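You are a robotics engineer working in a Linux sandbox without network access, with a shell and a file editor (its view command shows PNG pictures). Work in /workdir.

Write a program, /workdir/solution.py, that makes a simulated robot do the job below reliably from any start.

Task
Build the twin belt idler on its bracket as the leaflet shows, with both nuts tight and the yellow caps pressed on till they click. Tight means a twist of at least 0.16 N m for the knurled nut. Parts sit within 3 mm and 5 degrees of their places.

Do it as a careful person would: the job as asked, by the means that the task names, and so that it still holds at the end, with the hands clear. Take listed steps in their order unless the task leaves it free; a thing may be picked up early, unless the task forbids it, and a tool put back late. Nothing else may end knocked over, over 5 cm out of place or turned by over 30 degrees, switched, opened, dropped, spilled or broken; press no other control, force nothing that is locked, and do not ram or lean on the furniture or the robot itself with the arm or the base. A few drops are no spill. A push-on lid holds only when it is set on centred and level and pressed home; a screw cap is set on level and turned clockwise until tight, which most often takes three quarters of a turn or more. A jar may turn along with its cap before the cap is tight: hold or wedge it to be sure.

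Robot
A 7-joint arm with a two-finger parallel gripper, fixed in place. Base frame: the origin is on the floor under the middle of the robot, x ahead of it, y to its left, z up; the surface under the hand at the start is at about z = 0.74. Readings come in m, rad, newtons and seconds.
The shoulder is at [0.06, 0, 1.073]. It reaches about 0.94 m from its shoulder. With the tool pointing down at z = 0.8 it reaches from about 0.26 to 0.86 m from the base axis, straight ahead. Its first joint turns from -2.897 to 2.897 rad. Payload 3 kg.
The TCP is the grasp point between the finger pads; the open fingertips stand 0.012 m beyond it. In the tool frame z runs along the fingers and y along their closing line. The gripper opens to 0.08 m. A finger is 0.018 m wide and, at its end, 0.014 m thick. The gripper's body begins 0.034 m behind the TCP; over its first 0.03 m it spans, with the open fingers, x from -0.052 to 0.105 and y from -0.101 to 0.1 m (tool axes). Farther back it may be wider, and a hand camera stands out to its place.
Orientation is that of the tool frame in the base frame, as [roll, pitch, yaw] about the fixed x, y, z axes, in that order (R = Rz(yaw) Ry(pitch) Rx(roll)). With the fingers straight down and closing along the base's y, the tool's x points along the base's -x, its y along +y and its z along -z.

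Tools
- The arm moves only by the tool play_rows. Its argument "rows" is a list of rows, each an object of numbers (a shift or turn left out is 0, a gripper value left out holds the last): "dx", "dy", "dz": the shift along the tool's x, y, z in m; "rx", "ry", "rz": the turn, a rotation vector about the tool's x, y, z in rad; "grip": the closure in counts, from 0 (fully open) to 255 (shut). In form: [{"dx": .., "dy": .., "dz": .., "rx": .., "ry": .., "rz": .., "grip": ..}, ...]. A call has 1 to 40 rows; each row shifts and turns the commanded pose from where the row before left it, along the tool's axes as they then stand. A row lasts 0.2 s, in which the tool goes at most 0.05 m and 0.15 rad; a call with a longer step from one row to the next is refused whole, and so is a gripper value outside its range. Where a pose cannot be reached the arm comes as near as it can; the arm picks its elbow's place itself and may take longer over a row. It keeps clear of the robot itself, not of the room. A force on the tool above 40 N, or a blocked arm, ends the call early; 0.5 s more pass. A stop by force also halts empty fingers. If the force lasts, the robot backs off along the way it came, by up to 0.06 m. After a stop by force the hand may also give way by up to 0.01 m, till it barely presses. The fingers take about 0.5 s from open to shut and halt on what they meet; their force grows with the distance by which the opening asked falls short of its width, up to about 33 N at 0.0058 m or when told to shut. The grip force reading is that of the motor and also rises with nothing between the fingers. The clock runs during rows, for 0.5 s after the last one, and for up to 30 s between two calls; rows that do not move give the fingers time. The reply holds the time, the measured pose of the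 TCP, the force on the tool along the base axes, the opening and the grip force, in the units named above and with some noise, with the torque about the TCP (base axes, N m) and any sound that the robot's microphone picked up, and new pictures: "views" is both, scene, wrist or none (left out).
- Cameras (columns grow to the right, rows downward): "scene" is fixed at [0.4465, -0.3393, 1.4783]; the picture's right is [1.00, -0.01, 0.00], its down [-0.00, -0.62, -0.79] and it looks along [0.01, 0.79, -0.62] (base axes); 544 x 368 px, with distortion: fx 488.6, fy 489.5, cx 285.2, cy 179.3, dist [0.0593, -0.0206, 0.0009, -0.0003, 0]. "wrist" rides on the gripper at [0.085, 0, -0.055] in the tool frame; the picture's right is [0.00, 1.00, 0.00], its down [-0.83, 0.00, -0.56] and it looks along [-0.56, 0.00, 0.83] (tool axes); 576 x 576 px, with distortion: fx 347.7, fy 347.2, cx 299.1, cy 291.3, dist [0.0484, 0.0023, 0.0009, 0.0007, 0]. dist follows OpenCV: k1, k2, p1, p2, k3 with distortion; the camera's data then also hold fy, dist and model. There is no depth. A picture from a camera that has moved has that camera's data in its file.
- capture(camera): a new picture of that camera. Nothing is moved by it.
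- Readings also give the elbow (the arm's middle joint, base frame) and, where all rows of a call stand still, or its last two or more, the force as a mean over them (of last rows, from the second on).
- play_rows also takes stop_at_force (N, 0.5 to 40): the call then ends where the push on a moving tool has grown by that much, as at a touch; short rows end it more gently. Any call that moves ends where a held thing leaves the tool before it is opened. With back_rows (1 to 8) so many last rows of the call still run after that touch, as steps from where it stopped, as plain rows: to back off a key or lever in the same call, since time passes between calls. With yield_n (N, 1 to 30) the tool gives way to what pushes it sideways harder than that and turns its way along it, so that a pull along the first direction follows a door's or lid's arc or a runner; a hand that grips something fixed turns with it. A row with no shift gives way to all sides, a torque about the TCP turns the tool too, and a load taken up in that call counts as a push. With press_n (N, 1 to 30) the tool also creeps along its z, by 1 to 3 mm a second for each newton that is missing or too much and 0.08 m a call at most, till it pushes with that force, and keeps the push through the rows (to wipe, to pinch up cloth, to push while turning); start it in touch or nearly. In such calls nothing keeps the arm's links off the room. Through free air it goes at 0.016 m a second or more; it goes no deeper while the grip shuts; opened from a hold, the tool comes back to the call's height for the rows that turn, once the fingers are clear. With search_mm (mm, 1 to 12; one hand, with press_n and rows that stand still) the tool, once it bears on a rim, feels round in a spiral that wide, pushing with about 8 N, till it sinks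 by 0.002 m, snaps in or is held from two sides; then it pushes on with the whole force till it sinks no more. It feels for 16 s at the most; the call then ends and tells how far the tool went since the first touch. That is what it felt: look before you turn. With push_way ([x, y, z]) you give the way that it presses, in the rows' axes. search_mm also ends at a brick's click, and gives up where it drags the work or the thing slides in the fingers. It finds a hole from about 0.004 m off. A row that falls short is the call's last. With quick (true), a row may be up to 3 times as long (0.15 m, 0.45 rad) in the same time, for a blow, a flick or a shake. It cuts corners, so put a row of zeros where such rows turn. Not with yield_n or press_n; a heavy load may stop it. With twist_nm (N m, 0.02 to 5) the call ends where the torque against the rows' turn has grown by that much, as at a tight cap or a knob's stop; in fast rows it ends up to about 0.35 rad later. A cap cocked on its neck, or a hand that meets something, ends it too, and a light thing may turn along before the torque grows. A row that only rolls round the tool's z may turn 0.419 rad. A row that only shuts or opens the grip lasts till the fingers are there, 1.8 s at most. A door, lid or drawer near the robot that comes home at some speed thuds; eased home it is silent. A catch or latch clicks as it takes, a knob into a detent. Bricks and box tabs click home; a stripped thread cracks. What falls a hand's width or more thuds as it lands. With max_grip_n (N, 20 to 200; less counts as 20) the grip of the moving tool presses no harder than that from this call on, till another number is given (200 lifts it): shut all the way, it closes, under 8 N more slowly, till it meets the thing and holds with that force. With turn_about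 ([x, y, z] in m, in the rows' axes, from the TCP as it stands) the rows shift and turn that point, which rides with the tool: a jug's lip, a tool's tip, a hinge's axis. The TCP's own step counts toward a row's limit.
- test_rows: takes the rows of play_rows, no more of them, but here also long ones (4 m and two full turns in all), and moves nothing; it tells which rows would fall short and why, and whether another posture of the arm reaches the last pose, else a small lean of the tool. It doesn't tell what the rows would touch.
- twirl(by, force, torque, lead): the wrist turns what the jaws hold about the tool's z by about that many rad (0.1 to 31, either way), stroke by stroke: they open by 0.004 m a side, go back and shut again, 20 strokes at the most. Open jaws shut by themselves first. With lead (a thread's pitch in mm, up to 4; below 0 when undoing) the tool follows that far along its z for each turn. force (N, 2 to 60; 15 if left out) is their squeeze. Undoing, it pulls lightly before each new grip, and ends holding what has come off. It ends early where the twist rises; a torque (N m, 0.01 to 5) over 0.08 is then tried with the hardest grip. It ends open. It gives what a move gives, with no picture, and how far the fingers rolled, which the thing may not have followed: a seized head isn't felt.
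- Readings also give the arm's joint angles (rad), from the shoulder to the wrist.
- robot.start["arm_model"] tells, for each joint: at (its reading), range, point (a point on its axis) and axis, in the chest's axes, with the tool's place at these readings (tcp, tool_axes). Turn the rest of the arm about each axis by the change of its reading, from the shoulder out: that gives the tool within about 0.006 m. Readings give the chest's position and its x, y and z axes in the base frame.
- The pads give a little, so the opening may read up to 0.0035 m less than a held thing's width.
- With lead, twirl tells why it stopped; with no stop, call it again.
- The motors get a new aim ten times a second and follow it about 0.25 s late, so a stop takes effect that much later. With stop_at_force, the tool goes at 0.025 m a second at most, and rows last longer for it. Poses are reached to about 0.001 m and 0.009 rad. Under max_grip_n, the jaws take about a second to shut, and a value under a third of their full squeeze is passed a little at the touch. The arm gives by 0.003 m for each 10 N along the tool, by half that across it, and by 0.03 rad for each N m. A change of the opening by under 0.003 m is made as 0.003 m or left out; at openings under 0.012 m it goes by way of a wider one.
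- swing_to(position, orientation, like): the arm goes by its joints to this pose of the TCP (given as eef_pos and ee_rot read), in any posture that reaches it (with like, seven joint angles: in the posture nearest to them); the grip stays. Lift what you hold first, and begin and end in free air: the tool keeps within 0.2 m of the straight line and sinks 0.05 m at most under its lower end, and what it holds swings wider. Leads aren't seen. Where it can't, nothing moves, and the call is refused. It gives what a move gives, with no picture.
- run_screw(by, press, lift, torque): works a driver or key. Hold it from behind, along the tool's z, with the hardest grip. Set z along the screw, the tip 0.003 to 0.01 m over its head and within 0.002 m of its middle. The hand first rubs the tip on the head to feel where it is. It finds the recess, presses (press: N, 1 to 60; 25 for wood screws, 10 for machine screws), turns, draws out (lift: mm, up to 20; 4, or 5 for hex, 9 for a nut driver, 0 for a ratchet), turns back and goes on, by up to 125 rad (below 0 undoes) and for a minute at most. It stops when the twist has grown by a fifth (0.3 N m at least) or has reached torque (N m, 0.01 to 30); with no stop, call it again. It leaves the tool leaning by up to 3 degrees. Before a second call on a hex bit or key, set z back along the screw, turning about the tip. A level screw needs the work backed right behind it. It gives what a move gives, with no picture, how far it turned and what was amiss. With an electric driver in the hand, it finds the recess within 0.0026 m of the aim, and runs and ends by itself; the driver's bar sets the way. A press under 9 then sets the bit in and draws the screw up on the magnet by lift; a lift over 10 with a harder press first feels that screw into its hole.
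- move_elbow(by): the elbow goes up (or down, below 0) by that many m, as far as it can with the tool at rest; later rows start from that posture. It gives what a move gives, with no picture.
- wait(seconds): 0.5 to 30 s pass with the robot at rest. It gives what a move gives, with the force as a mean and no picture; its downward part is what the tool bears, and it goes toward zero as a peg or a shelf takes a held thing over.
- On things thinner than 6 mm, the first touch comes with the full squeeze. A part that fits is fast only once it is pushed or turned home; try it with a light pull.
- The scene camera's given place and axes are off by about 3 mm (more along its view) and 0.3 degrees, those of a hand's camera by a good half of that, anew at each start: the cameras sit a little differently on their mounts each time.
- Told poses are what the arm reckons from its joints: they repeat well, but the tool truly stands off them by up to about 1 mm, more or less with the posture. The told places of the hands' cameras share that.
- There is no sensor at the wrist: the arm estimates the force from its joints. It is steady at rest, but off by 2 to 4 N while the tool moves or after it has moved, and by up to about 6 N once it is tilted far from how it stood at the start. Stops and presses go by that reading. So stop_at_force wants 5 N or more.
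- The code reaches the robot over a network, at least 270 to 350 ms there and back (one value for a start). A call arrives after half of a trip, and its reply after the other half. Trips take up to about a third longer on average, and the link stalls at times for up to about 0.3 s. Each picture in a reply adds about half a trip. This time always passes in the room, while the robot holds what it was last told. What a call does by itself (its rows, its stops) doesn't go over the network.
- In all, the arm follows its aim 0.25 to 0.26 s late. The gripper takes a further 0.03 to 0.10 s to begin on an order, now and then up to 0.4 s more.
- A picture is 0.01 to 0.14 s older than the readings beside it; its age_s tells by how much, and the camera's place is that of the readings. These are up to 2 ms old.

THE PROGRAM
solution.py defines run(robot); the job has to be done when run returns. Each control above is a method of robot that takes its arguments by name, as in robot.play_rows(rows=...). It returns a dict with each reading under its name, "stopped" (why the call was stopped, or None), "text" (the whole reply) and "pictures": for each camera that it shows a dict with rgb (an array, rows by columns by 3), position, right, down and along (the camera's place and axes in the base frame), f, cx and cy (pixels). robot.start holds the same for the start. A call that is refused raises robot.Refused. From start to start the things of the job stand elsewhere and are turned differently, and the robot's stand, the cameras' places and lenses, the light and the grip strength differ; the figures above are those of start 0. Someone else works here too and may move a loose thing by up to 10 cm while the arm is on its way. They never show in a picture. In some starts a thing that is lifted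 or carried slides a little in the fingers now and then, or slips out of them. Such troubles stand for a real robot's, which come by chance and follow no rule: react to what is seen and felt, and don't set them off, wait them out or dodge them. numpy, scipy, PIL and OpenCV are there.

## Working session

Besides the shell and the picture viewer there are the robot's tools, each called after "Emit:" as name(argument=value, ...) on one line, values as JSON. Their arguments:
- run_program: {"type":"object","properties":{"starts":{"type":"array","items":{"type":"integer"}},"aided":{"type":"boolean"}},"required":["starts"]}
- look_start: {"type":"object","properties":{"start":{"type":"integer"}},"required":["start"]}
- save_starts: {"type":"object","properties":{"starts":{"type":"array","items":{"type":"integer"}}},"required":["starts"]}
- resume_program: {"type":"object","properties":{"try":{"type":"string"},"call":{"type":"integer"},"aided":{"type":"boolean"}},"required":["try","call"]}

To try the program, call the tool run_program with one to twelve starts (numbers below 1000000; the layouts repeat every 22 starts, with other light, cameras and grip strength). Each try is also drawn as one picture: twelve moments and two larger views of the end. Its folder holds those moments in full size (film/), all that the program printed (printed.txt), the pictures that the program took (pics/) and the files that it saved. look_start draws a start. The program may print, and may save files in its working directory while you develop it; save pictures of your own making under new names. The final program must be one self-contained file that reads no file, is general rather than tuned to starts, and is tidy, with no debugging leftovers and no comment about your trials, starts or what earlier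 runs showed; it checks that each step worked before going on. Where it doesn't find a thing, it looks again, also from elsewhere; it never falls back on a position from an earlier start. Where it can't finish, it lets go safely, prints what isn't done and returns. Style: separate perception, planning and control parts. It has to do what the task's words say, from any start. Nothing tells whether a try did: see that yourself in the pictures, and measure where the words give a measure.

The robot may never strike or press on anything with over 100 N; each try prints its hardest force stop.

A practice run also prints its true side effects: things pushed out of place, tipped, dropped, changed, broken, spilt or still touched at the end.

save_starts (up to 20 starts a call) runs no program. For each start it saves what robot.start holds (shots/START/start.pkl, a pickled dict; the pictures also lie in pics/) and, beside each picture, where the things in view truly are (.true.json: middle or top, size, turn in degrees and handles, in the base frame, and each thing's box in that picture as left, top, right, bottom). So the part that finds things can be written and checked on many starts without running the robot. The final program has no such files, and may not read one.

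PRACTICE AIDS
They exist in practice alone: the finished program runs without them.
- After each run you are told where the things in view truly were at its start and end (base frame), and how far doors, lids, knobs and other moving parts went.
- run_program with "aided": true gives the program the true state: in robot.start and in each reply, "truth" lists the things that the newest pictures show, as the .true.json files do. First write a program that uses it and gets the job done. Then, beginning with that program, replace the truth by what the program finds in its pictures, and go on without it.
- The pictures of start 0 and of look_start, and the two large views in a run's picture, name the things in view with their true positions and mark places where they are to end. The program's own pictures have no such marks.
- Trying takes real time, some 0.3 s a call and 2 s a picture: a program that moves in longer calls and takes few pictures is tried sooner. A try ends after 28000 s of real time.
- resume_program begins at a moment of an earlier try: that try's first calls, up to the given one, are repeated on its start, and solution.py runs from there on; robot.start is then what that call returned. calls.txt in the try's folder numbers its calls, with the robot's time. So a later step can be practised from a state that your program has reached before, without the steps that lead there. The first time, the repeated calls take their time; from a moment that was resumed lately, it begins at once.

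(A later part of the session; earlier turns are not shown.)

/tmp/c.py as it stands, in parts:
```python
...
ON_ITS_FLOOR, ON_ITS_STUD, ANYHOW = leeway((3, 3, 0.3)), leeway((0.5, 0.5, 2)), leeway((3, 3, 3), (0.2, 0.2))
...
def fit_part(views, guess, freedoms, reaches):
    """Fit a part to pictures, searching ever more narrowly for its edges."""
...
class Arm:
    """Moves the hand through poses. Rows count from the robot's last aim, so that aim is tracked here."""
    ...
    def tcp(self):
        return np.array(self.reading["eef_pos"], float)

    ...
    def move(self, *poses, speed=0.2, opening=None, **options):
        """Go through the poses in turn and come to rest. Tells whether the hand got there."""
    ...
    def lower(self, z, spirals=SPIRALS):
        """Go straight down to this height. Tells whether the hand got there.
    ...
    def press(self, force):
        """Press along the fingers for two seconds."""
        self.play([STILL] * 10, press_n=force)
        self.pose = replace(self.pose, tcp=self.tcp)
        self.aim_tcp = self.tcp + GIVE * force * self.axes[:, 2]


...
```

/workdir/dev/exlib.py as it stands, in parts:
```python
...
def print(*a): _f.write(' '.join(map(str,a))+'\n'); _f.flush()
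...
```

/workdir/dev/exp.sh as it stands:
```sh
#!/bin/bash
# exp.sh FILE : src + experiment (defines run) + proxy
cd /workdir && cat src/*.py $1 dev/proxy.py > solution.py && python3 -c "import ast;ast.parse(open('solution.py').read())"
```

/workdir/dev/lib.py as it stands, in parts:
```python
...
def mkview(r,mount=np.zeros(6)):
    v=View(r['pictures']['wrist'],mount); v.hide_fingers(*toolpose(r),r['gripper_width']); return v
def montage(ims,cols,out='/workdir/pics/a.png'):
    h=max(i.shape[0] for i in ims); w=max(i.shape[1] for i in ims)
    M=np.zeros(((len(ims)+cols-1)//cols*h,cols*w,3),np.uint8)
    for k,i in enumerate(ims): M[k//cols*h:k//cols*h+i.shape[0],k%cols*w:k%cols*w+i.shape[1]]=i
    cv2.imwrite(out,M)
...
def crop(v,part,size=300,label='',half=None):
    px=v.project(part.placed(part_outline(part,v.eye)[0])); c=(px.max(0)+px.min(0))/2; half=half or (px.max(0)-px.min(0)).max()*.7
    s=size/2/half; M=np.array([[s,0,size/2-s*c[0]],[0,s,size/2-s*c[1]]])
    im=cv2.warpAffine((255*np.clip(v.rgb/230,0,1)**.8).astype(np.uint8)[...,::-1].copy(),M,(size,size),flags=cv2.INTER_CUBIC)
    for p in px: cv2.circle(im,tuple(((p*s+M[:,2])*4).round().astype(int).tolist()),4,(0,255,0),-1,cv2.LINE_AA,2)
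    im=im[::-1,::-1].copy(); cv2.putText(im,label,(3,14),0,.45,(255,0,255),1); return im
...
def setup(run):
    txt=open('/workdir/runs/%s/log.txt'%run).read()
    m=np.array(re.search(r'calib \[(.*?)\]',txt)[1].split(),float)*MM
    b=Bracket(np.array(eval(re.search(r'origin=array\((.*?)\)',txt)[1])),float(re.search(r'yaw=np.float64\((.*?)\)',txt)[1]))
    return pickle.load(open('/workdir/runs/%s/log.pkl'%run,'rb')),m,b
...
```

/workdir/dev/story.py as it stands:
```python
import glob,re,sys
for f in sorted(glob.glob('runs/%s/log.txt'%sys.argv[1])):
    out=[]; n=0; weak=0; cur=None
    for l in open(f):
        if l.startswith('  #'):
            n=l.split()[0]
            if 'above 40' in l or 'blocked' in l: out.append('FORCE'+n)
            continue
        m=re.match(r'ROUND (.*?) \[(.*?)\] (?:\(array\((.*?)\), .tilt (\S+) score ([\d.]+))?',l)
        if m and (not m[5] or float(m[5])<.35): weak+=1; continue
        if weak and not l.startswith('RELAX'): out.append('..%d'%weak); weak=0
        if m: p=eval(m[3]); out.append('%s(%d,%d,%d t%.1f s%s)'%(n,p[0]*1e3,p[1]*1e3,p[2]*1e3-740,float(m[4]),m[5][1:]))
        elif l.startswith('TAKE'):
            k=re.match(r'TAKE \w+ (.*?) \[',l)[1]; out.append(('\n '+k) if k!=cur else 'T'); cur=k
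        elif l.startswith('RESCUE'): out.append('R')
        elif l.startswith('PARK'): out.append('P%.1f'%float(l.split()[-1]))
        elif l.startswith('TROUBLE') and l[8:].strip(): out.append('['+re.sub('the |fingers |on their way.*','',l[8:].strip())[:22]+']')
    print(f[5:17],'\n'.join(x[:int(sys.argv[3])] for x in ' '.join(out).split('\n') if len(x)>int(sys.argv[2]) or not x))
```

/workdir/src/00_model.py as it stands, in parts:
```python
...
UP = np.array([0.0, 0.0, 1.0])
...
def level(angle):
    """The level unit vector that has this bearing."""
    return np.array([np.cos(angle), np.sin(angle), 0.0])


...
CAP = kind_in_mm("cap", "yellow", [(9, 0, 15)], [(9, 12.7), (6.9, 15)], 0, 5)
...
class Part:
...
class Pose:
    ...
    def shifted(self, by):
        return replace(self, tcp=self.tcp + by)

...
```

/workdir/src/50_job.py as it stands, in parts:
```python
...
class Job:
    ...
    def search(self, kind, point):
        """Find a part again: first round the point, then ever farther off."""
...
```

Emit:
run_program(starts=[512,513,514,515,516,517,518,519,520,521,522,379])

```text
start 512: the program ran to its end; ended at 766 s after 289 calls; force stops 0; side effects: none; picture: runs/046_start512/film.png
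truly, at the start (base frame, m): spacer ring middle [0.109, 0.694, 0.753], turned -22.0 degrees; ball bearing middle [0.132, 0.771, 0.753], turned -22.0 degrees; ball bearing middle [0.247, 0.724, 0.753], turned -22.0 degrees; distance tube middle [0.22, 0.649, 0.755], turned -22.0 degrees; plain pulley middle [0.692, 0.451, 0.764], turned -50.0 degrees; dust shield middle [0.629, 0.398, 0.753], turned -50.0 degrees; rubber mount middle [0.207, 0.827, 0.758], turned -22.0 degrees; mount liner middle [0.811, 0.328, 0.761], turned -50.0 degrees; spacer ring middle [0.165, 0.671, 0.753], turned -22.0 degrees; ball bearing middle [0.19, 0.748, 0.753], turned -22.0 degrees; ball bearing middle [0.304, 0.7, 0.753], turned -22.0 degrees; distance tube middle [0.271, 0.628, 0.755], turned -22.0 degrees; ribbed pulley middle [0.75, 0.382, 0.764], turned -50.0 degrees; dust shield middle [0.684, 0.333, 0.753], turned -50.0 degrees; rubber mount middle [0.291, 0.793, 0.758], turned -22.0 degrees; mount liner middle [0.765, 0.29, 0.761], turned -50.0 degrees
truly, at the end (base frame, m): plain pulley middle [0.458, 0.589, 0.789], turned -30.0 degrees; dust shield middle [0.517, 0.529, 0.811], turned -36.0 degrees; rubber mount middle [0.421, 0.625, 0.76], turned -78.0 degrees; mount liner middle [0.421, 0.625, 0.766], turned -43.0 degrees; ribbed pulley middle [0.517, 0.529, 0.789], turned -30.0 degrees; dust shield middle [0.458, 0.589, 0.811], turned -22.0 degrees; rubber mount middle [0.554, 0.492, 0.76], turned -36.0 degrees; mount liner middle [0.554, 0.493, 0.766], turned -16.0 degrees; knurled nut middle [0.517, 0.529, 0.823], turned -37.0 degrees; thread cap middle [0.517, 0.529, 0.836], turned -26.0 degrees; knurled nut middle [0.458, 0.589, 0.823], turned -24.0 degrees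; thread cap middle [0.458, 0.589, 0.836], turned -11.0 degrees; idler bracket middle [0.488, 0.559, 0.793], turned -45.0 degrees; idler leaflet middle [0.688, 0.732, 0.873], turned -43.0 degrees; pulley parts board middle [0.684, 0.339, 0.75], turned -50.0 degrees; bearing parts board middle [0.216, 0.731, 0.744], turned -22.0 degrees
left tube: the tube is no longer where it was
The idler is built: both nuts are tight and both caps have clicked.

start 513: the program ran to its end; ended at 761 s after 291 calls; force stops 0; side effects: none; picture: runs/046_start513/film.png
truly, at the start (base frame, m): spacer ring middle [0.104, 0.745, 0.753], turned -36.0 degrees; ball bearing middle [0.144, 0.815, 0.753], turned -36.0 degrees; ball bearing middle [0.245, 0.742, 0.753], turned -36.0 degrees; distance tube middle [0.201, 0.675, 0.755], turned -36.0 degrees; plain pulley middle [0.675, 0.389, 0.764], turned -42.0 degrees; dust shield middle [0.62, 0.328, 0.753], turned -42.0 degrees; rubber mount middle [0.23, 0.851, 0.758], turned -36.0 degrees; mount liner middle [0.81, 0.285, 0.761], turned -42.0 degrees; spacer ring middle [0.153, 0.71, 0.753], turned -36.0 degrees; ball bearing middle [0.195, 0.778, 0.753], turned -36.0 degrees; ball bearing middle [0.295, 0.706, 0.753], turned -36.0 degrees; distance tube middle [0.246, 0.643, 0.755], turned -36.0 degrees; ribbed pulley middle [0.742, 0.329, 0.764], turned -42.0 degrees; dust shield middle [0.684, 0.271, 0.753], turned -42.0 degrees; rubber mount middle [0.303, 0.798, 0.758], turned -36.0 degrees; mount liner middle [0.77, 0.24, 0.761], turned -42.0 degrees
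truly, at the end (base frame, m): plain pulley middle [0.458, 0.589, 0.789], turned -18.0 degrees; dust shield middle [0.517, 0.529, 0.811], turned -23.0 degrees; rubber mount middle [0.422, 0.625, 0.76], turned -88.0 degrees; mount liner middle [0.422, 0.625, 0.766], turned -31.0 degrees; ribbed pulley middle [0.517, 0.529, 0.789], turned -18.0 degrees; dust shield middle [0.458, 0.589, 0.811], turned -11.0 degrees; rubber mount middle [0.554, 0.492, 0.76], turned -47.0 degrees; mount liner middle [0.553, 0.492, 0.766], turned 1.0 degrees; knurled nut middle [0.517, 0.529, 0.823], turned -22.0 degrees; thread cap middle [0.517, 0.529, 0.838], turned -11.0 degrees; knurled nut middle [0.458, 0.589, 0.823], turned -10.0 degrees; thread cap middle [0.458, 0.589, 0.836], turned 1.0 degrees; idler bracket middle [0.488, 0.559, 0.793], turned -45.0 degrees; idler leaflet middle [0.702, 0.645, 0.873], turned -36.0 degrees; pulley parts board middle [0.683, 0.277, 0.75], turned -42.0 degrees; bearing parts board middle [0.217, 0.756, 0.744], turned -36.0 degrees
The idler is built: both nuts are tight and both caps have clicked.

start 514: the program ran to its end; ended at 882 s after 298 calls; force stops 0; side effects: none; picture: runs/046_start514/film.png
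truly, at the start (base frame, m): spacer ring middle [0.631, 0.476, 0.753], turned -100.0 degrees; ball bearing middle [0.711, 0.469, 0.753], turned -100.0 degrees; ball bearing middle [0.689, 0.347, 0.753], turned -100.0 degrees; distance tube middle [0.609, 0.358, 0.755], turned -100.0 degrees; plain pulley middle [0.809, -0.166, 0.764], turned -83.0 degrees; dust shield middle [0.727, -0.176, 0.753], turned -83.0 degrees; rubber mount middle [0.781, 0.408, 0.758], turned -100.0 degrees; mount liner middle [0.841, -0.334, 0.761], turned -83.0 degrees; spacer ring middle [0.62, 0.417, 0.753], turned -100.0 degrees; ball bearing middle [0.7, 0.408, 0.753], turned -100.0 degrees; ball bearing middle [0.678, 0.286, 0.753], turned -100.0 degrees; distance tube middle [0.599, 0.304, 0.755], turned -100.0 degrees; ribbed pulley middle [0.819, -0.256, 0.764], turned -83.0 degrees; dust shield middle [0.737, -0.26, 0.753], turned -83.0 degrees; rubber mount middle [0.765, 0.319, 0.758], turned -100.0 degrees; mount liner middle [0.781, -0.341, 0.761], turned -83.0 degrees
truly, at the end (base frame, m): plain pulley middle [0.74, 0.092, 0.789], turned -63.0 degrees; dust shield middle [0.74, 0.008, 0.811], turned -68.0 degrees; rubber mount middle [0.74, 0.143, 0.76], turned -149.0 degrees; mount liner middle [0.739, 0.144, 0.766], turned -52.0 degrees; ribbed pulley middle [0.74, 0.008, 0.789], turned -64.0 degrees; dust shield middle [0.74, 0.092, 0.811], turned -54.0 degrees; rubber mount middle [0.739, -0.044, 0.76], turned -106.0 degrees; mount liner middle [0.739, -0.044, 0.766], turned -46.0 degrees; knurled nut middle [0.74, 0.007, 0.823], turned -75.0 degrees; thread cap middle [0.74, 0.007, 0.836], turned -56.0 degrees; knurled nut middle [0.74, 0.091, 0.823], turned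 -52.0 degrees; thread cap middle [0.74, 0.091, 0.836], turned -46.0 degrees; idler bracket middle [0.74, 0.049, 0.793], turned -90.0 degrees; idler leaflet middle [1.01, -0.021, 0.873], turned -88.0 degrees; pulley parts board middle [0.741, -0.255, 0.75], turned -83.0 degrees; bearing parts board middle [0.689, 0.379, 0.744], turned -100.0 degrees
left rubber mount: the rubber mount is no longer where it was
left rubber mount: the rubber mount slipped out of the fingers
right nut: the nut slipped out of the fingers
The idler is built: both nuts are tight and both caps have clicked.

start 515: the program ran to its end; ended at 807 s after 295 calls; force stops 0; side effects: none; picture: runs/046_start515/film.png
truly, at the start (base frame, m): spacer ring middle [0.613, 0.454, 0.753], turned -92.0 degrees; ball bearing middle [0.693, 0.46, 0.753], turned -92.0 degrees; ball bearing middle [0.689, 0.336, 0.753], turned -92.0 degrees; distance tube middle [0.609, 0.334, 0.755], turned -92.0 degrees; plain pulley middle [0.777, -0.233, 0.764], turned -109.0 degrees; dust shield middle [0.7, -0.205, 0.753], turned -109.0 degrees; rubber mount middle [0.771, 0.41, 0.758], turned -92.0 degrees; mount liner middle [0.732, -0.397, 0.761], turned -109.0 degrees; spacer ring middle [0.611, 0.394, 0.753], turned -92.0 degrees; ball bearing middle [0.691, 0.398, 0.753], turned -92.0 degrees; ball bearing middle [0.688, 0.274, 0.753], turned -92.0 degrees; distance tube middle [0.608, 0.279, 0.755], turned -92.0 degrees; ribbed pulley middle [0.747, -0.318, 0.764], turned -109.0 degrees; dust shield middle [0.671, -0.285, 0.753], turned -109.0 degrees; rubber mount middle [0.769, 0.32, 0.758], turned -92.0 degrees; mount liner middle [0.675, -0.377, 0.761], turned -109.0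 degrees
truly, at the end (base frame, m): plain pulley middle [0.741, 0.092, 0.789], turned -84.0 degrees; dust shield middle [0.74, 0.008, 0.811], turned -96.0 degrees; rubber mount middle [0.74, 0.144, 0.76], turned -160.0 degrees; mount liner middle [0.74, 0.144, 0.766], turned -91.0 degrees; ribbed pulley middle [0.74, 0.008, 0.789], turned -84.0 degrees; dust shield middle [0.74, 0.092, 0.811], turned -75.0 degrees; rubber mount middle [0.74, -0.044, 0.76], turned -95.0 degrees; mount liner middle [0.74, -0.043, 0.766], turned -65.0 degrees; knurled nut middle [0.74, 0.092, 0.823], turned -85.0 degrees; thread cap middle [0.74, 0.008, 0.836], turned -80.0 degrees; knurled nut middle [0.74, 0.008, 0.823], turned -86.0 degrees; thread cap middle [0.74, 0.092, 0.836], turned -69.0 degrees; idler bracket middle [0.74, 0.05, 0.793], turned -90.0 degrees; idler leaflet middle [0.995, 0.138, 0.873], turned -88.0 degrees; pulley parts board middle [0.677, -0.282, 0.75], turned -109.0 degrees; bearing parts board middle [0.685, 0.367, 0.744], turned -92.0 degrees
left rubber mount: the rubber mount is no longer where it was
left shield: the shield slipped out of the fingers
The idler is built: both nuts are tight and both caps have clicked.

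start 516: the program ran to its end; ended at 749 s after 286 calls; force stops 0; side effects: none; picture: runs/046_start516/film.png
truly, at the start (base frame, m): spacer ring middle [0.078, 0.694, 0.753], turned -39.0 degrees; ball bearing middle [0.122, 0.762, 0.753], turned -39.0 degrees; ball bearing middle [0.219, 0.684, 0.753], turned -39.0 degrees; distance tube middle [0.172, 0.619, 0.755], turned -39.0 degrees; plain pulley middle [0.731, 0.423, 0.764], turned -61.0 degrees; dust shield middle [0.66, 0.383, 0.753], turned -61.0 degrees; rubber mount middle [0.209, 0.794, 0.758], turned -39.0 degrees; mount liner middle [0.825, 0.281, 0.761], turned -61.0 degrees; spacer ring middle [0.125, 0.657, 0.753], turned -39.0 degrees; ball bearing middle [0.17, 0.723, 0.753], turned -39.0 degrees; ball bearing middle [0.267, 0.646, 0.753], turned -39.0 degrees; distance tube middle [0.215, 0.585, 0.755], turned -39.0 degrees; ribbed pulley middle [0.775, 0.345, 0.764], turned -61.0 degrees; dust shield middle [0.701, 0.309, 0.753], turned -61.0 degrees; rubber mount middle [0.28, 0.738, 0.758], turned -39.0 degrees; mount liner middle [0.772, 0.252, 0.761], turned -61.0 degrees
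truly, at the end (base frame, m): plain pulley middle [0.458, 0.589, 0.789], turned -37.0 degrees; dust shield middle [0.517, 0.529, 0.811], turned -45.0 degrees; rubber mount middle [0.422, 0.625, 0.76], turned -94.0 degrees; mount liner middle [0.422, 0.625, 0.766], turned -50.0 degrees; ribbed pulley middle [0.517, 0.529, 0.789], turned -37.0 degrees; dust shield middle [0.458, 0.589, 0.811], turned -31.0 degrees; rubber mount middle [0.553, 0.492, 0.76], turned -53.0 degrees; mount liner middle [0.553, 0.492, 0.766], turned -23.0 degrees; knurled nut middle [0.458, 0.589, 0.823], turned -37.0 degrees; thread cap middle [0.517, 0.529, 0.836], turned -34.0 degrees; knurled nut middle [0.517, 0.529, 0.823], turned -39.0 degrees; thread cap middle [0.458, 0.589, 0.836], turned -23.0 degrees; idler bracket middle [0.488, 0.559, 0.793], turned -45.0 degrees; idler leaflet middle [0.665, 0.751, 0.873], turned -42.0 degrees; pulley parts board middle [0.702, 0.316, 0.75], turned -61.0 degrees; bearing parts board middle [0.192, 0.7, 0.744], turned -39.0 degrees
The idler is built: both nuts are tight and both caps have clicked.

start 517: the program ran to its end; ended at 881 s after 308 calls; force stops 0; side effects: none; picture: runs/046_start517/film.png
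truly, at the start (base frame, m): spacer ring middle [0.078, 0.663, 0.753], turned -16.0 degrees; ball bearing middle [0.092, 0.743, 0.753], turned -16.0 degrees; ball bearing middle [0.212, 0.709, 0.753], turned -16.0 degrees; distance tube middle [0.194, 0.631, 0.755], turned -16.0 degrees; plain pulley middle [0.641, 0.399, 0.764], turned -43.0 degrees; dust shield middle [0.584, 0.339, 0.753], turned -43.0 degrees; rubber mount middle [0.16, 0.806, 0.758], turned -16.0 degrees; mount liner middle [0.772, 0.291, 0.761], turned -43.0 degrees; spacer ring middle [0.136, 0.647, 0.753], turned -16.0 degrees; ball bearing middle [0.152, 0.726, 0.753], turned -16.0 degrees; ball bearing middle [0.271, 0.692, 0.753], turned -16.0 degrees; distance tube middle [0.247, 0.616, 0.755], turned -16.0 degrees; ribbed pulley middle [0.706, 0.337, 0.764], turned -43.0 degrees; dust shield middle [0.646, 0.281, 0.753], turned -43.0 degrees; rubber mount middle [0.247, 0.782, 0.758], turned -16.0 degrees; mount liner middle [0.731, 0.247, 0.761], turned -43.0 degrees
truly, at the end (base frame, m): plain pulley middle [0.458, 0.589, 0.789], turned -22.0 degrees; dust shield middle [0.517, 0.529, 0.811], turned -28.0 degrees; rubber mount middle [0.422, 0.626, 0.76], turned -73.0 degrees; mount liner middle [0.422, 0.626, 0.766], turned -35.0 degrees; ribbed pulley middle [0.517, 0.529, 0.789], turned -22.0 degrees; dust shield middle [0.458, 0.589, 0.811], turned -13.0 degrees; rubber mount middle [0.554, 0.492, 0.76], turned -51.0 degrees; mount liner middle [0.554, 0.493, 0.766], turned -8.0 degrees; knurled nut middle [0.517, 0.529, 0.823], turned -27.0 degrees; thread cap middle [0.517, 0.529, 0.836], turned -28.0 degrees; knurled nut middle [0.458, 0.589, 0.823], turned 32.0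 degrees; thread cap middle [0.458, 0.589, 0.836], turned -4.0 degrees; idler bracket middle [0.488, 0.559, 0.793], turned -45.0 degrees; idler leaflet middle [0.66, 0.688, 0.873], turned -40.0 degrees; pulley parts board middle [0.645, 0.287, 0.75], turned -43.0 degrees; bearing parts board middle [0.181, 0.712, 0.744], turned -16.0 degrees
right rubber mount: the rubber mount is no longer where it was
left nut: the nut slipped out of the fingers
The idler is built: both nuts are tight and both caps have clicked.

start 518: the program ran to its end; ended at 878 s after 313 calls; force stops 0; side effects: none; picture: runs/046_start518/film.png
truly, at the start (base frame, m): spacer ring middle [0.123, 0.686, 0.753], turned -27.0 degrees; ball bearing middle [0.153, 0.761, 0.753], turned -27.0 degrees; ball bearing middle [0.263, 0.703, 0.753], turned -27.0 degrees; distance tube middle [0.23, 0.631, 0.755], turned -27.0 degrees; plain pulley middle [0.672, 0.419, 0.764], turned -55.0 degrees; dust shield middle [0.605, 0.372, 0.753], turned -55.0 degrees; rubber mount middle [0.233, 0.809, 0.758], turned -27.0 degrees; mount liner middle [0.78, 0.287, 0.761], turned -55.0 degrees; spacer ring middle [0.176, 0.658, 0.753], turned -27.0 degrees; ball bearing middle [0.208, 0.732, 0.753], turned -27.0 degrees; ball bearing middle [0.318, 0.675, 0.753], turned -27.0 degrees; distance tube middle [0.278, 0.605, 0.755], turned -27.0 degrees; ribbed pulley middle [0.724, 0.345, 0.764], turned -55.0 degrees; dust shield middle [0.654, 0.302, 0.753], turned -55.0 degrees; rubber mount middle [0.312, 0.768, 0.758], turned -27.0 degrees; mount liner middle [0.731, 0.252, 0.761], turned -55.0 degrees
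truly, at the end (base frame, m): plain pulley middle [0.458, 0.589, 0.789], turned -33.0 degrees; dust shield middle [0.517, 0.529, 0.811], turned -39.0 degrees; rubber mount middle [0.421, 0.625, 0.76], turned -81.0 degrees; mount liner middle [0.421, 0.625, 0.766], turned -51.0 degrees; ribbed pulley middle [0.517, 0.529, 0.789], turned -33.0 degrees; dust shield middle [0.458, 0.588, 0.811], turned -26.0 degrees; rubber mount middle [0.554, 0.492, 0.76], turned -37.0 degrees; mount liner middle [0.553, 0.492, 0.766], turned -19.0 degrees; knurled nut middle [0.517, 0.529, 0.823], turned -37.0 degrees; thread cap middle [0.517, 0.529, 0.836], turned -29.0 degrees; knurled nut middle [0.458, 0.589, 0.823], turned -25.0 degrees; thread cap middle [0.458, 0.589, 0.836], turned -53.0 degrees; idler bracket middle [0.488, 0.559, 0.793], turned -45.0 degrees; idler leaflet middle [0.628, 0.766, 0.873], turned -54.0 degrees; pulley parts board middle [0.655, 0.308, 0.75], turned -55.0 degrees; bearing parts board middle [0.233, 0.713, 0.744], turned -28.0 degrees
left spacer: the spacer slipped out of the fingers
right bearing: the bearing slipped out of the fingers
left cap: the cap slipped out of the fingers
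The idler is built: both nuts are tight and both caps have clicked.

start 519: the program ran to its end; ended at 764 s after 297 calls; force stops 0; side effects: none; picture: runs/046_start519/film.png
truly, at the start (base frame, m): ball bearing middle [0.198, 0.813, 0.753], turned -50.0 degrees; ball bearing middle [0.278, 0.717, 0.753], turned -50.0 degrees; distance tube middle [0.219, 0.663, 0.755], turned -50.0 degrees; plain pulley middle [0.671, 0.425, 0.764], turned -46.0 degrees; dust shield middle [0.613, 0.368, 0.753], turned -46.0 degrees; rubber mount middle [0.29, 0.827, 0.758], turned -50.0 degrees; mount liner middle [0.799, 0.311, 0.761], turned -46.0 degrees; spacer ring middle [0.18, 0.709, 0.753], turned -50.0 degrees; ball bearing middle [0.238, 0.765, 0.753], turned -50.0 degrees; ball bearing middle [0.317, 0.67, 0.753], turned -50.0 degrees; distance tube middle [0.254, 0.621, 0.755], turned -50.0 degrees; ribbed pulley middle [0.734, 0.36, 0.764], turned -46.0 degrees; dust shield middle [0.672, 0.307, 0.753], turned -46.0 degrees; rubber mount middle [0.348, 0.758, 0.758], turned -50.0 degrees; mount liner middle [0.756, 0.27, 0.761], turned -46.0 degrees; knurled nut middle [0.551, 0.325, 0.754], turned -46.0 degrees
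truly, at the end (base frame, m): plain pulley middle [0.458, 0.589, 0.789], turned -25.0 degrees; dust shield middle [0.517, 0.529, 0.811], turned -30.0 degrees; rubber mount middle [0.421, 0.626, 0.76], turned -101.0 degrees; mount liner middle [0.421, 0.625, 0.766], turned -37.0 degrees; ribbed pulley middle [0.517, 0.529, 0.789], turned -24.0 degrees; dust shield middle [0.458, 0.589, 0.811], turned -16.0 degrees; rubber mount middle [0.554, 0.492, 0.76], turned -58.0 degrees; mount liner middle [0.554, 0.493, 0.766], turned -10.0 degrees; knurled nut middle [0.517, 0.529, 0.823], turned -29.0 degrees; thread cap middle [0.517, 0.529, 0.836], turned -19.0 degrees; knurled nut middle [0.458, 0.589, 0.823], turned -13.0 degrees; thread cap middle [0.458, 0.589, 0.838], turned -7.0 degrees; idler bracket middle [0.488, 0.559, 0.793], turned -45.0 degrees; idler leaflet middle [0.602, 0.803, 0.873], turned -43.0 degrees; pulley parts board middle [0.671, 0.313, 0.75], turned -46.0 degrees; bearing parts board middle [0.254, 0.738, 0.744], turned -50.0 degrees
The idler is built: both nuts are tight and both caps have clicked.

start 520: the program ran to its end; ended at 787 s after 312 calls; force stops 0; side effects: none; picture: runs/046_start520/film.png
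truly, at the start (base frame, m): spacer ring middle [0.112, 0.68, 0.753], turned -32.0 degrees; ball bearing middle [0.148, 0.752, 0.753], turned -32.0 degrees; ball bearing middle [0.253, 0.686, 0.753], turned -32.0 degrees; distance tube middle [0.213, 0.616, 0.755], turned -32.0 degrees; plain pulley middle [0.673, 0.397, 0.764], turned -57.0 degrees; dust shield middle [0.605, 0.352, 0.753], turned -57.0 degrees; rubber mount middle [0.231, 0.794, 0.758], turned -32.0 degrees; mount liner middle [0.777, 0.261, 0.761], turned -57.0 degrees; spacer ring middle [0.162, 0.648, 0.753], turned -32.0 degrees; ball bearing middle [0.2, 0.719, 0.753], turned -32.0 degrees; ball bearing middle [0.305, 0.652, 0.753], turned -32.0 degrees; distance tube middle [0.26, 0.586, 0.755], turned -32.0 degrees; ribbed pulley middle [0.723, 0.322, 0.764], turned -57.0 degrees; dust shield middle [0.651, 0.281, 0.753], turned -57.0 degrees; rubber mount middle [0.307, 0.746, 0.758], turned -32.0 degrees; mount liner middle [0.726, 0.229, 0.761], turned -57.0 degrees
truly, at the end (base frame, m): plain pulley middle [0.459, 0.588, 0.789], turned -34.0 degrees; dust shield middle [0.518, 0.529, 0.811], turned -41.0 degrees; rubber mount middle [0.422, 0.625, 0.76], turned -88.0 degrees; mount liner middle [0.422, 0.625, 0.766], turned -46.0 degrees; ribbed pulley middle [0.518, 0.529, 0.789], turned -35.0 degrees; dust shield middle [0.459, 0.588, 0.811], turned -27.0 degrees; rubber mount middle [0.554, 0.492, 0.76], turned -39.0 degrees; mount liner middle [0.554, 0.492, 0.766], turned -19.0 degrees; knurled nut middle [0.518, 0.528, 0.823], turned -38.0 degrees; thread cap middle [0.518, 0.528, 0.836], turned -29.0 degrees; knurled nut middle [0.459, 0.588, 0.823], turned -21.0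 degrees; thread cap middle [0.459, 0.588, 0.836], turned -29.0 degrees; idler bracket middle [0.488, 0.558, 0.793], turned -45.0 degrees; idler leaflet middle [0.681, 0.674, 0.873], turned -42.0 degrees; pulley parts board middle [0.652, 0.287, 0.75], turned -57.0 degrees; bearing parts board middle [0.224, 0.698, 0.744], turned -32.0 degrees
right ribbed pulley: the ribbed pulley slipped out of the fingers
The idler is built: both nuts are tight and both caps have clicked.

start 521: the program ran to its end; ended at 799 s after 307 calls; force stops 0; side effects: none; picture: runs/046_start521/film.png
truly, at the start (base frame, m): spacer ring middle [0.117, 0.709, 0.753], turned -35.0 degrees; ball bearing middle [0.155, 0.779, 0.753], turned -35.0 degrees; ball bearing middle [0.257, 0.709, 0.753], turned -35.0 degrees; distance tube middle [0.215, 0.641, 0.755], turned -35.0 degrees; plain pulley middle [0.705, 0.409, 0.764], turned -46.0 degrees; dust shield middle [0.647, 0.351, 0.753], turned -46.0 degrees; rubber mount middle [0.24, 0.818, 0.758], turned -35.0 degrees; mount liner middle [0.833, 0.296, 0.761], turned -46.0 degrees; spacer ring middle [0.166, 0.675, 0.753], turned -35.0 degrees; ball bearing middle [0.206, 0.744, 0.753], turned -35.0 degrees; ball bearing middle [0.308, 0.673, 0.753], turned -35.0 degrees; distance tube middle [0.26, 0.609, 0.755], turned -35.0 degrees; ribbed pulley middle [0.768, 0.345, 0.764], turned -46.0 degrees; dust shield middle [0.706, 0.291, 0.753], turned -46.0 degrees; rubber mount middle [0.314, 0.767, 0.758], turned -35.0 degrees; mount liner middle [0.79, 0.254, 0.761], turned -46.0 degrees
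truly, at the end (base frame, m): plain pulley middle [0.458, 0.589, 0.789], turned -19.0 degrees; dust shield middle [0.517, 0.529, 0.811], turned -28.0 degrees; rubber mount middle [0.421, 0.626, 0.76], turned -82.0 degrees; mount liner middle [0.421, 0.626, 0.766], turned -38.0 degrees; ribbed pulley middle [0.517, 0.529, 0.789], turned -23.0 degrees; dust shield middle [0.458, 0.589, 0.811], turned -14.0 degrees; rubber mount middle [0.554, 0.492, 0.76], turned -45.0 degrees; mount liner middle [0.553, 0.492, 0.766], turned -10.0 degrees; knurled nut middle [0.517, 0.529, 0.823], turned -27.0 degrees; thread cap middle [0.517, 0.529, 0.836], turned 132.0 degrees; knurled nut middle [0.458, 0.589, 0.823], turned 3.0 degrees; thread cap middle [0.458, 0.589, 0.836], turned -3.0 degrees; idler bracket middle [0.488, 0.559, 0.793], turned -45.0 degrees; idler leaflet middle [0.599, 0.744, 0.873], turned -46.0 degrees; pulley parts board middle [0.705, 0.297, 0.75], turned -46.0 degrees; bearing parts board middle [0.229, 0.722, 0.744], turned -35.0 degrees
left nut: the nut slipped out of the fingers
right cap: the fingers missed the cap
The idler is built: both nuts are tight and both caps have clicked.

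start 522: the program ran to its end; ended at 692 s after 282 calls; force stops 0; side effects: none; picture: runs/046_start522/film.png
truly, at the start (base frame, m): spacer ring middle [0.119, 0.708, 0.753], turned -26.0 degrees; ball bearing middle [0.147, 0.783, 0.753], turned -26.0 degrees; ball bearing middle [0.258, 0.728, 0.753], turned -26.0 degrees; distance tube middle [0.227, 0.655, 0.755], turned -26.0 degrees; plain pulley middle [0.645, 0.386, 0.764], turned -34.0 degrees; dust shield middle [0.599, 0.319, 0.753], turned -34.0 degrees; rubber mount middle [0.225, 0.834, 0.758], turned -26.0 degrees; mount liner middle [0.792, 0.3, 0.761], turned -34.0 degrees; spacer ring middle [0.173, 0.681, 0.753], turned -26.0 degrees; ball bearing middle [0.203, 0.756, 0.753], turned -26.0 degrees; ball bearing middle [0.314, 0.701, 0.753], turned -26.0 degrees; distance tube middle [0.276, 0.631, 0.755], turned -26.0 degrees; ribbed pulley middle [0.72, 0.335, 0.764], turned -34.0 degrees; dust shield middle [0.669, 0.271, 0.753], turned -34.0 degrees; rubber mount middle [0.306, 0.794, 0.758], turned -26.0 degrees; mount liner middle [0.758, 0.251, 0.761], turned -34.0 degrees
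truly, at the end (base frame, m): plain pulley middle [0.459, 0.589, 0.789], turned -13.0 degrees; dust shield middle [0.518, 0.528, 0.811], turned -17.0 degrees; rubber mount middle [0.422, 0.625, 0.76], turned -80.0 degrees; mount liner middle [0.423, 0.625, 0.766], turned -25.0 degrees; ribbed pulley middle [0.518, 0.529, 0.789], turned -13.0 degrees; dust shield middle [0.459, 0.588, 0.811], turned -3.0 degrees; rubber mount middle [0.554, 0.492, 0.76], turned -37.0 degrees; mount liner middle [0.555, 0.492, 0.766], turned 2.0 degrees; knurled nut middle [0.518, 0.528, 0.823], turned -14.0 degrees; thread cap middle [0.518, 0.528, 0.836], turned -3.0 degrees; knurled nut middle [0.459, 0.588, 0.823], turned -2.0 degrees; thread cap middle [0.459, 0.588, 0.836], turned 7.0 degrees; idler bracket middle [0.488, 0.558, 0.793], turned -45.0 degrees; idler leaflet middle [0.658, 0.74, 0.873], turned -53.0 degrees; pulley parts board middle [0.667, 0.277, 0.75], turned -34.0 degrees; bearing parts board middle [0.229, 0.738, 0.744], turned -26.0 degrees
The idler is built: both nuts are tight and both caps have clicked.

start 379: the program ran to its end; ended at 781 s after 295 calls; force stops 0; side effects: none; picture: runs/046_start379/film.png
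truly, at the start (base frame, m): spacer ring middle [0.658, 0.501, 0.753], turned -113.0 degrees; ball bearing middle [0.734, 0.476, 0.753], turned -113.0 degrees; ball bearing middle [0.685, 0.363, 0.753], turned -113.0 degrees; distance tube middle [0.61, 0.391, 0.755], turned -113.0 degrees; plain pulley middle [0.711, -0.178, 0.764], turned -100.0 degrees; dust shield middle [0.63, -0.164, 0.753], turned -100.0 degrees; rubber mount middle [0.789, 0.4, 0.758], turned -113.0 degrees; mount liner middle [0.692, -0.348, 0.761], turned -100.0 degrees; spacer ring middle [0.634, 0.446, 0.753], turned -113.0 degrees; ball bearing middle [0.71, 0.419, 0.753], turned -113.0 degrees; ball bearing middle [0.66, 0.306, 0.753], turned -113.0 degrees; distance tube middle [0.588, 0.34, 0.755], turned -113.0 degrees; ribbed pulley middle [0.695, -0.267, 0.764], turned -100.0 degrees; dust shield middle [0.615, -0.247, 0.753], turned -100.0 degrees; rubber mount middle [0.753, 0.318, 0.758], turned -113.0 degrees; mount liner middle [0.633, -0.337, 0.761], turned -100.0 degrees
truly, at the end (base frame, m): plain pulley middle [0.74, 0.092, 0.789], turned -77.0 degrees; dust shield middle [0.74, 0.008, 0.811], turned -83.0 degrees; rubber mount middle [0.741, 0.144, 0.76], turned -158.0 degrees; mount liner middle [0.74, 0.144, 0.766], turned -83.0 degrees; ribbed pulley middle [0.74, 0.008, 0.789], turned -73.0 degrees; dust shield middle [0.74, 0.092, 0.811], turned -69.0 degrees; rubber mount middle [0.74, -0.044, 0.76], turned -120.0 degrees; mount liner middle [0.74, -0.044, 0.766], turned -54.0 degrees; knurled nut middle [0.74, 0.008, 0.823], turned -84.0 degrees; thread cap middle [0.74, 0.008, 0.836], turned -73.0 degrees; knurled nut middle [0.74, 0.092, 0.823],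 turned -71.0 degrees; thread cap middle [0.74, 0.092, 0.836], turned -62.0 degrees; idler bracket middle [0.74, 0.05, 0.793], turned -90.0 degrees; idler leaflet middle [0.95, -0.082, 0.873], turned -97.0 degrees; pulley parts board middle [0.62, -0.243, 0.75], turned -100.0 degrees; bearing parts board middle [0.693, 0.393, 0.744], turned -113.0 degrees
right ribbed pulley: the ribbed pulley slipped out of the fingers
The idler is built: both nuts are tight and both caps have clicked.
```

```bash
cd /workdir; python3 - <<'E'
import glob,re,numpy as np
for f in sorted(glob.glob('runs/046*/log.txt')):
    L=open(f).read().split('\n')
    for i,l in enumerate(L):
        if l.startswith('CAP'):
            z=[float(re.search(r", ([\d.]+)\] F",x)[1]) for x in (L[i-3],L[i-1])]
            seat=[x for x in L[i:i+4] if x.startswith('SEAT')]
            print(f[5:17],l.split()[1],l.split()[-1],z,'%.1f'%((z[0]-z[1])*1e3),re.search(r'F \[.*?\]',L[i-1])[0],'snap' in L[i-1],seat and seat[0].split('[')[1])
E
```

```text
046_start379 16 66.3 [0.8616, 0.8564] 5.2 F [-6.5, 0.1, 15.3] True -0.2602  0.0272  0.3361] 0.77
046_start379 16 66.5 [0.8613, 0.8565] 4.8 F [-7.8, -0.4, 15.8] True -0.1536 -0.1297  0.8619] 0.76
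046_start512 16 66.4 [0.8611, 0.8561] 5.0 F [-3.2, -6.1, 16.3] True -0.5408 -0.263   0.1399] 0.82
046_start512 16 66.5 [0.8609, 0.8561] 4.8 F [-5.0, -7.5, 17.5] True -0.0234 -0.2724  0.6743] 0.82
046_start513 16 66.7 [0.861, 0.8562] 4.8 F [-3.3, -4.3, 14.8] True -0.199  -0.0264  0.4327] 0.79
046_start513 16 67.9 [0.8613, 0.8575] 3.8 F [-3.6, -3.1, 15.5] True  0.1131 -0.2055  1.7949] 0.84
046_start514 16 67.5 [0.859, 0.8559] 3.1 F [-2.3, -0.4, 16.9] True -0.1895  0.1471  0.4693] 0.83
046_start514 16 67.6 [0.86, 0.8558] 4.2 F [-5.8, -1.2, 16.9] True -0.1065  0.1157  0.6377] 0.80
046_start515 16 67.2 [0.8607, 0.8557] 5.0 F [-8.9, -2.0, 18.0] True -0.2899 -0.5873  0.7634] 0.84
046_start515 16 66.9 [0.8599, 0.8556] 4.3 F [-7.2, 0.0, 15.4] True -0.3354 -0.0114  0.4777] 0.76
046_start516 16 66.8 [0.8619, 0.8573] 4.6 F [-4.0, -4.0, 16.7] True -0.3259 -0.1367  0.5594] 0.82
046_start516 16 67.0 [0.8624, 0.8575] 4.9 F [-5.0, -4.6, 16.0] True -0.4325 -0.1866  0.5023] 0.82
046_start517 16 66.9 [0.8608, 0.856] 4.8 F [-2.9, -5.3, 16.1] True -0.1965 -0.376   0.5934] 0.83
046_start517 16 66.8 [0.861, 0.8559] 5.1 F [-4.5, -6.2, 15.3] True -0.2451 -0.2127  0.5178] 0.78
046_start518 16 67.0 [0.8608, 0.8569] 3.9 F [-2.9, -7.8, 15.5] True -0.1242 -0.1405  0.9062] 0.81
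046_start518 16 67.0 [0.8616, 0.8571] 4.5 F [-4.2, -4.1, 16.2] True -0.0583 -0.4703  0.5617] 0.80
046_start519 16 67.6 [0.8617, 0.8576] 4.1 F [-3.5, -5.4, 16.0] True  0.1577 -0.2892  2.2776] 0.84
046_start519 16 66.2 [0.862, 0.8564] 5.6 F [-3.9, -3.7, 15.7] True -0.1793 -0.2997  0.7424] 0.82
046_start520 16 66.6 [0.8607, 0.8562] 4.5 F [-2.6, -2.4, 15.7] True -0.4972 -0.2023  0.4881] 0.83
046_start520 16 66.8 [0.8608, 0.8564] 4.4 F [-5.2, -6.1, 15.9] True -0.0755 -0.3044  0.5778] 0.81
046_start521 16 67.0 [0.8612, 0.8561] 5.1 F [-2.0, -5.3, 16.7] True -0.3424  0.0101  1.0911] 0.84
046_start521 16 67.2 [0.8611, 0.8562] 4.9 F [-5.4, -5.4, 15.7] True -0.1869 -0.169   0.9007] 0.83
046_start522 16 66.9 [0.8597, 0.8547] 5.0 F [-4.2, -6.8, 15.6] True -0.1267 -0.0378  0.5244] 0.81
046_start522 16 66.5 [0.8594, 0.8546] 4.8 F [-3.7, -5.6, 18.0] True -0.0683  0.0576  0.1947] 0.80
```

```bash
cd /workdir && grep -m1 -B24 -A8 '^CAP' runs/046_start519/log.txt | cut -c1-200; grep calib runs/046_start519/log.txt; cat dev/e8.py | head -30; cat > dev/e9.py <<'E'


def run(robot):
    def show(s):
        print([v for k, v in s.items() if k in ("eef_pos", "contact_force", "heard", "stopped")])
    def look():
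        up = home.shifted(0.03 * UP)
        arm.move(up, up.shifted(0.06 * level(2.36)), views="wrist")
        print([(t["name"], t["centre"], t["tilt"], t["foot_top_z"]) for t in arm.reading["truth"] if t["name"][-3:] in "cap nut eld"])
        arm.move(up, home.shifted(0.006 * UP))
    arm = Arm(robot)
    home = arm.pose
    look()
    arm.lower(home.tcp[2] - 0.002)
    arm.press(5)
    show(arm.reading)
    arm.press(16)
    show(arm.reading)
    look()
E
dev/exp.sh dev/e9.py
```

```text
  #267 t696/1165 2  [0.5169, 0.5292, 0.8325] F [0.6, 0.7, 1.7] T 0.11 q7 -0.913 w 0.0403 0.0 
  #268 t697/1166 4 {'views': 'wrist'} [0.5172, 0.5292, 0.8688] F [-0.4, -0.1, 1.1] T -0.04 q7 -0.922 w 0.0403 0.1 
SEAT right nut [ 0.3466 -0.1756 -0.6137] 0.76
TAKE left cap [0.6783 0.1952 0.749 ]
  #269 t702/1170 18 {'views': 'wrist'} [0.6784, 0.1959, 0.8167] F [1.0, 1.6, 0.5] T -0.17 q7 0.028 w 0.0302 0.1 
hover [-0.0386 -0.361  -0.0676] 0.85
  #270 t704/1171 5  [0.6782, 0.1947, 0.7957] F [0.4, 1.8, 1.0] T -0.05 q7 0.028 w 0.0302 0.1 
  #271 t707/1172 9 {'stop_at_force': 8} [0.6778, 0.1945, 0.766] F [1.5, 0.8, 3.3] T 0.04 q7 0.03 w 0.0302 0.1 
lower 0.1 []
  #272 t708/1174 2 {'views': 'wrist', 'max_grip_n': 24} [0.6778, 0.1945, 0.7661] F [1.4, 0.8, 3.3] T 0.03 q7 0.03 w 0.0173 21.1 
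hold cap d [ 0.0569  0.0744 -0.1497] score 0.64 px 0.4
  #273 t713/1179 18 {'views': 'wrist'} [0.4579, 0.5881, 0.8695] F [0.0, 2.1, 1.1] T -0.03 q7 0.127 w 0.0173 20.5 
hold cap d [ 0.5134  0.0858 -0.1987] score 0.60 px 0.9
refit [-0.3105 -0.0455 -0.1434] -0.0050 1.00
  #274 t715/1181 4  [0.458, 0.5884, 0.8617] F [0.3, 0.7, 1.2] T -0.08 q7 0.129 w 0.0173 21.2 
  #275 t717/1186 5 {'stop_at_force': 8} [0.4575, 0.5883, 0.8503] F [-0.1, 1.1, 2.1] T -0.19 q7 0.131 w 0.0173 21.1 
lower 0.2 []
INSERT left cap 0 wind 3.14 release 70.0 reached 70.2 [ 0.1056 -0.0692  0.2331]
  #276 t718/1191 2  [0.4575, 0.5883, 0.8504] F [-0.1, 1.2, 2.1] T -0.18 q7 0.131 w 0.0302 0.0 
  #277 t720/1192 3  [0.4576, 0.5886, 0.8693] F [0.6, 1.3, 0.5] T 0.01 q7 0.127 w 0.0302 0.0 
  #278 t722/1193 4  [0.4576, 0.5885, 0.8692] F [0.5, 1.2, 0.5] T 0.0 q7 0.127 w 0.0 15.6 
  #279 t724/1194 4 {'stop_at_force': 8} [0.4576, 0.5889, 0.8617] F [0.3, 1.3, 1.5] T 0.05 q7 0.129 w 0.0 15.4 
lower 0.2 []
  #280 t727/1206 10 {'press_n': 16} [0.4579, 0.5891, 0.8576] F [-3.5, -5.4, 16.0] T 0.07 q7 0.131 w 0.0 15.3 ['heard: snap']
CAP 16 {'None', 'snap'} 67.6
  #281 t728/1213 4 {'views': 'wrist'} [0.4573, 0.5891, 0.8876] F [0.3, 0.2, -0.3] T -0.18 q7 0.124 w 0.0 15.7 
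SEAT left cap [ 0.1577 -0.2892  2.2776] 0.84
  #282 t731/1215 5 {'views': 'wrist'} [0.4596, 0.5195, 0.955] F [-0.6, 1.5, 1.5] T -0.22 q7 0.038 w 0.08 0.1 
refit [-0.3252  0.3828 -0.0229] -0.0053 1.00
  #283 t732/1217 4 {'views': 'wrist'} [0.3931, 0.5645, 0.9552] F [1.8, 0.9, 0.0] T 0.08 q7 0.169 w 0.08 0.2 
refit [ 0.023   0.4284 -0.2326] -0.0053 1.00
OVER left cap [ 0.1578 -0.3605  1.7515] 0.82
TAKE right cap [0.6399 0.2346 0.7491]
calib [-0.3677 -0.8673 -0.7702  2.0757 -0.2137 -1.162 ] Bracket(origin=array([0.4876, 0.5591, 0.7632]), yaw=np.float64(0.785856600133457)) 0.12349151679566159 Leaflet(foot=array([0.5392, 0.7406, 0.7412]), yaw=np.float64(0.8207631851733437))
def run(robot):
    job=Job(robot); job.get_ready(); arm=job.arm
    job.take(STEPS[0]); out={}
    g=lambda w:grip_row(w*MM)
    st=lambda:'%.1f/%.0f%s'%(arm.opening*1e3,arm.reading['grip_force'],'L' if arm.lost_load else '')
    for i in range(6):
        for name,calls in (('27.3',[[g(27.3),STILL]]),('28',[[g(28),STILL]]),('30.5-26.5',[[g(30.5),STILL],[g(26.5),STILL]]),('29.8-26.5',[[g(29.8),STILL],[g(26.5),STILL]]),
                           ('0-27',[[g(0),STILL],[g(27),STILL]]),('26.5-26.9',[[g(26.5),STILL],[g(26.9),STILL]])):
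            arm.grip(.042); arm.move(arm.pose.shifted(.003*UP)); arm.lower(arm.pose.tcp[2]-.003); s=[]
            for rows in calls+[[STILL]*4]:
                arm.play(rows); s.append(st())
            out.setdefault(name,[]).append('>'.join(s))
    for k in out: dbg('RES',k,' '.join(out[k]))
    job.let_go(); job.withdraw()
```

Emit:
resume_program(try="046_start519", call=279, aided=true)

```text
start 519: the program ran to its end; ended at 740 s after 7 calls; force stops 0; side effects: none; picture: runs/047_start519/film.png
truly, at the start (base frame, m): ball bearing middle [0.198, 0.813, 0.753], turned -50.0 degrees; ball bearing middle [0.278, 0.717, 0.753], turned -50.0 degrees; distance tube middle [0.219, 0.663, 0.755], turned -50.0 degrees; plain pulley middle [0.671, 0.425, 0.764], turned -46.0 degrees; dust shield middle [0.613, 0.368, 0.753], turned -46.0 degrees; rubber mount middle [0.29, 0.827, 0.758], turned -50.0 degrees; mount liner middle [0.799, 0.311, 0.761], turned -46.0 degrees; spacer ring middle [0.18, 0.709, 0.753], turned -50.0 degrees; ball bearing middle [0.238, 0.765, 0.753], turned -50.0 degrees; ball bearing middle [0.317, 0.67, 0.753], turned -50.0 degrees; distance tube middle [0.254, 0.621, 0.755], turned -50.0 degrees; ribbed pulley middle [0.734, 0.36, 0.764], turned -46.0 degrees; dust shield middle [0.672, 0.307, 0.753], turned -46.0 degrees; rubber mount middle [0.348, 0.758, 0.758], turned -50.0 degrees; mount liner middle [0.756, 0.27, 0.761], turned -46.0 degrees; knurled nut middle [0.551, 0.325, 0.754], turned -46.0 degrees
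truly, at the end (base frame, m): plain pulley middle [0.458, 0.589, 0.789], turned -25.0 degrees; dust shield middle [0.517, 0.529, 0.811], turned -30.0 degrees; rubber mount middle [0.421, 0.626, 0.76], turned -101.0 degrees; mount liner middle [0.421, 0.625, 0.766], turned -37.0 degrees; ribbed pulley middle [0.517, 0.529, 0.789], turned -24.0 degrees; dust shield middle [0.458, 0.589, 0.811], turned -16.0 degrees; rubber mount middle [0.554, 0.492, 0.76], turned -58.0 degrees; mount liner middle [0.554, 0.493, 0.766], turned -10.0 degrees; knurled nut middle [0.517, 0.529, 0.823], turned -29.0 degrees; thread cap middle [0.64, 0.234, 0.755], turned -46.0 degrees; knurled nut middle [0.458, 0.589, 0.823], turned -13.0 degrees; thread cap middle [0.458, 0.589, 0.836], turned -7.0 degrees; idler bracket middle [0.488, 0.559, 0.793], turned -45.0 degrees; idler leaflet middle [0.602, 0.803, 0.873], turned -43.0 degrees; bearing parts board middle [0.254, 0.738, 0.744], turned -50.0 degrees; pulley parts board middle [0.671, 0.313, 0.75], turned -46.0 degrees
[('dust shield', [0.517, 0.529, 0.811], 0, [0.806, 0.816]), ('dust shield', [0.458, 0.589, 0.811], 0, [0.806, 0.816]), ('knurled nut', [0.517, 0.529, 0.823], 0, [0.817, 0.829])]
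[None, [0.4581, 0.5894, 0.8576], [0.2, 0.3, 4.7]]
[None, [0.458, 0.5895, 0.8565], [-2.5, -4.2, 15.6], 'snap']
[('dust shield', [0.517, 0.529, 0.811], 0, [0.806, 0.816]), ('dust shield', [0.458, 0.589, 0.811], 0, [0.806, 0.816]), ('knurled nut', [0.517, 0.529, 0.823], 0, [0.817, 0.829])]
```

```bash
cd /workdir && python3 - <<'E'
import sys; sys.path.insert(0,'dev')
from lib import *
ims=[]
for run,idx in (('046_start519',(281,282,283)),):
    L,m,b=setup(run); t=L[idx[0]]['tags']; V=[mkview(L[i],m) for i in idx]
    for vs in ([V[0]],V[1:],V):
        p=fit_part(vs,Part(CAP,t['foot'],among=t['among']),ANYHOW,(3,2,2)); print(np.degrees(p.tilt),p.score)
    ims+=[crop(v,p,260,half=60) for v in V]
    r=[r for r in L if r.get('tags',{}).get('kind')=='seat'][-1]; v=mkview(r,m); p=fit_part([v],Part(CAP,r['tags']['foot'],among=t['among']),ANYHOW,(3,2,2)); print('other',np.degrees(p.tilt)); ims.append(crop(v,p,260,half=60))
montage(ims,4)
E
python3 dev/story.py '046*' 0 40 | cut -c1-170 | head -150
```

```text
0.18855325349615398 0.8378873425095387
0.750776301463748 0.8242303872355116
0.469882172157006 0.8248528301075799
other 0.4526604755789891
046_start379 
 rubber mount T 
 liner T 
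 spacer T 
 bearing T 
 tube T 
 plain pulley 
 ribbed pulley [ribbed pulley slipped ] 
 bearing T 
 shield T 
 nut T 
 cap T
046_start512 
 rubber mount T 
 liner T 
 spacer T 
 bearing T 
 tube [tube is no longer wher] #86(155,6
 plain pulley 
 ribbed pulley 
 bearing T 
 shield T 
 nut T 
 cap T
046_start513 
 rubber mount T 
 liner T 
 spacer T 
 bearing T 
 tube T 
 plain pulley 
 ribbed pulley 
 bearing T 
 shield T 
 nut T 
 cap T
046_start514 
 rubber mount [rubber mount is no lon] #
 liner T 
 spacer T 
 bearing T 
 tube T 
 plain pulley 
 ribbed pulley 
 bearing T 
 shield T 
 nut T [nut slipped out of fin] #221(649
 cap T
046_start515 
 rubber mount [rubber mount is no lon] #
 liner T 
 spacer T 
 bearing T 
 tube T 
 plain pulley 
 ribbed pulley 
 bearing T 
 shield [shield slipped out of ] #156(67
 nut T 
 cap T
046_start516 
 rubber mount T 
 liner T 
 spacer T 
 bearing T 
 tube T 
 plain pulley 
 ribbed pulley 
 bearing T 
 shield T 
 nut T 
 cap T
046_start517 
 rubber mount T [rubber mount is no lon]
 liner T 
 spacer T 
 bearing T 
 tube T 
 plain pulley 
 ribbed pulley 
 bearing T 
 shield T 
 nut [nut slipped out of fin] #184(524,3
 cap T
046_start518 
 rubber mount T 
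 liner T 
 spacer [spacer slipped out of ] #57(228
 bearing T 
 tube T 
 plain pulley 
 ribbed pulley 
 bearing T [bearing slipped out of] #150
 shield T 
 nut T 
 cap [cap slipped out of fin] #283(534,4
046_start519 
 rubber mount T 
 liner T 
 spacer T 
 bearing T 
 tube T 
 plain pulley 
 ribbed pulley 
 bearing T 
 shield T 
 nut T 
 cap T
046_start520 
 rubber mount T 
 liner T 
 spacer T 
 bearing T 
 tube T 
 plain pulley 
 ribbed pulley [ribbed pulley slipped ] 
 bearing T 
 shield T 
 nut T 
 cap T
046_start521 
 rubber mount T 
 liner T 
 spacer T 
 bearing T 
 tube T 
 plain pulley 
 ribbed pulley 
 bearing T 
 shield T 
 nut [nut slipped out of fin] #174(654,2
 cap T [missed cap] #293(708,232,15 t0.0
046_start522 
 rubber mount T 
 liner T 
 spacer T 
 bearing T 
 tube T 
 plain pulley 
 ribbed pulley 
 bearing T 
 shield T 
 nut T 
 cap T
```

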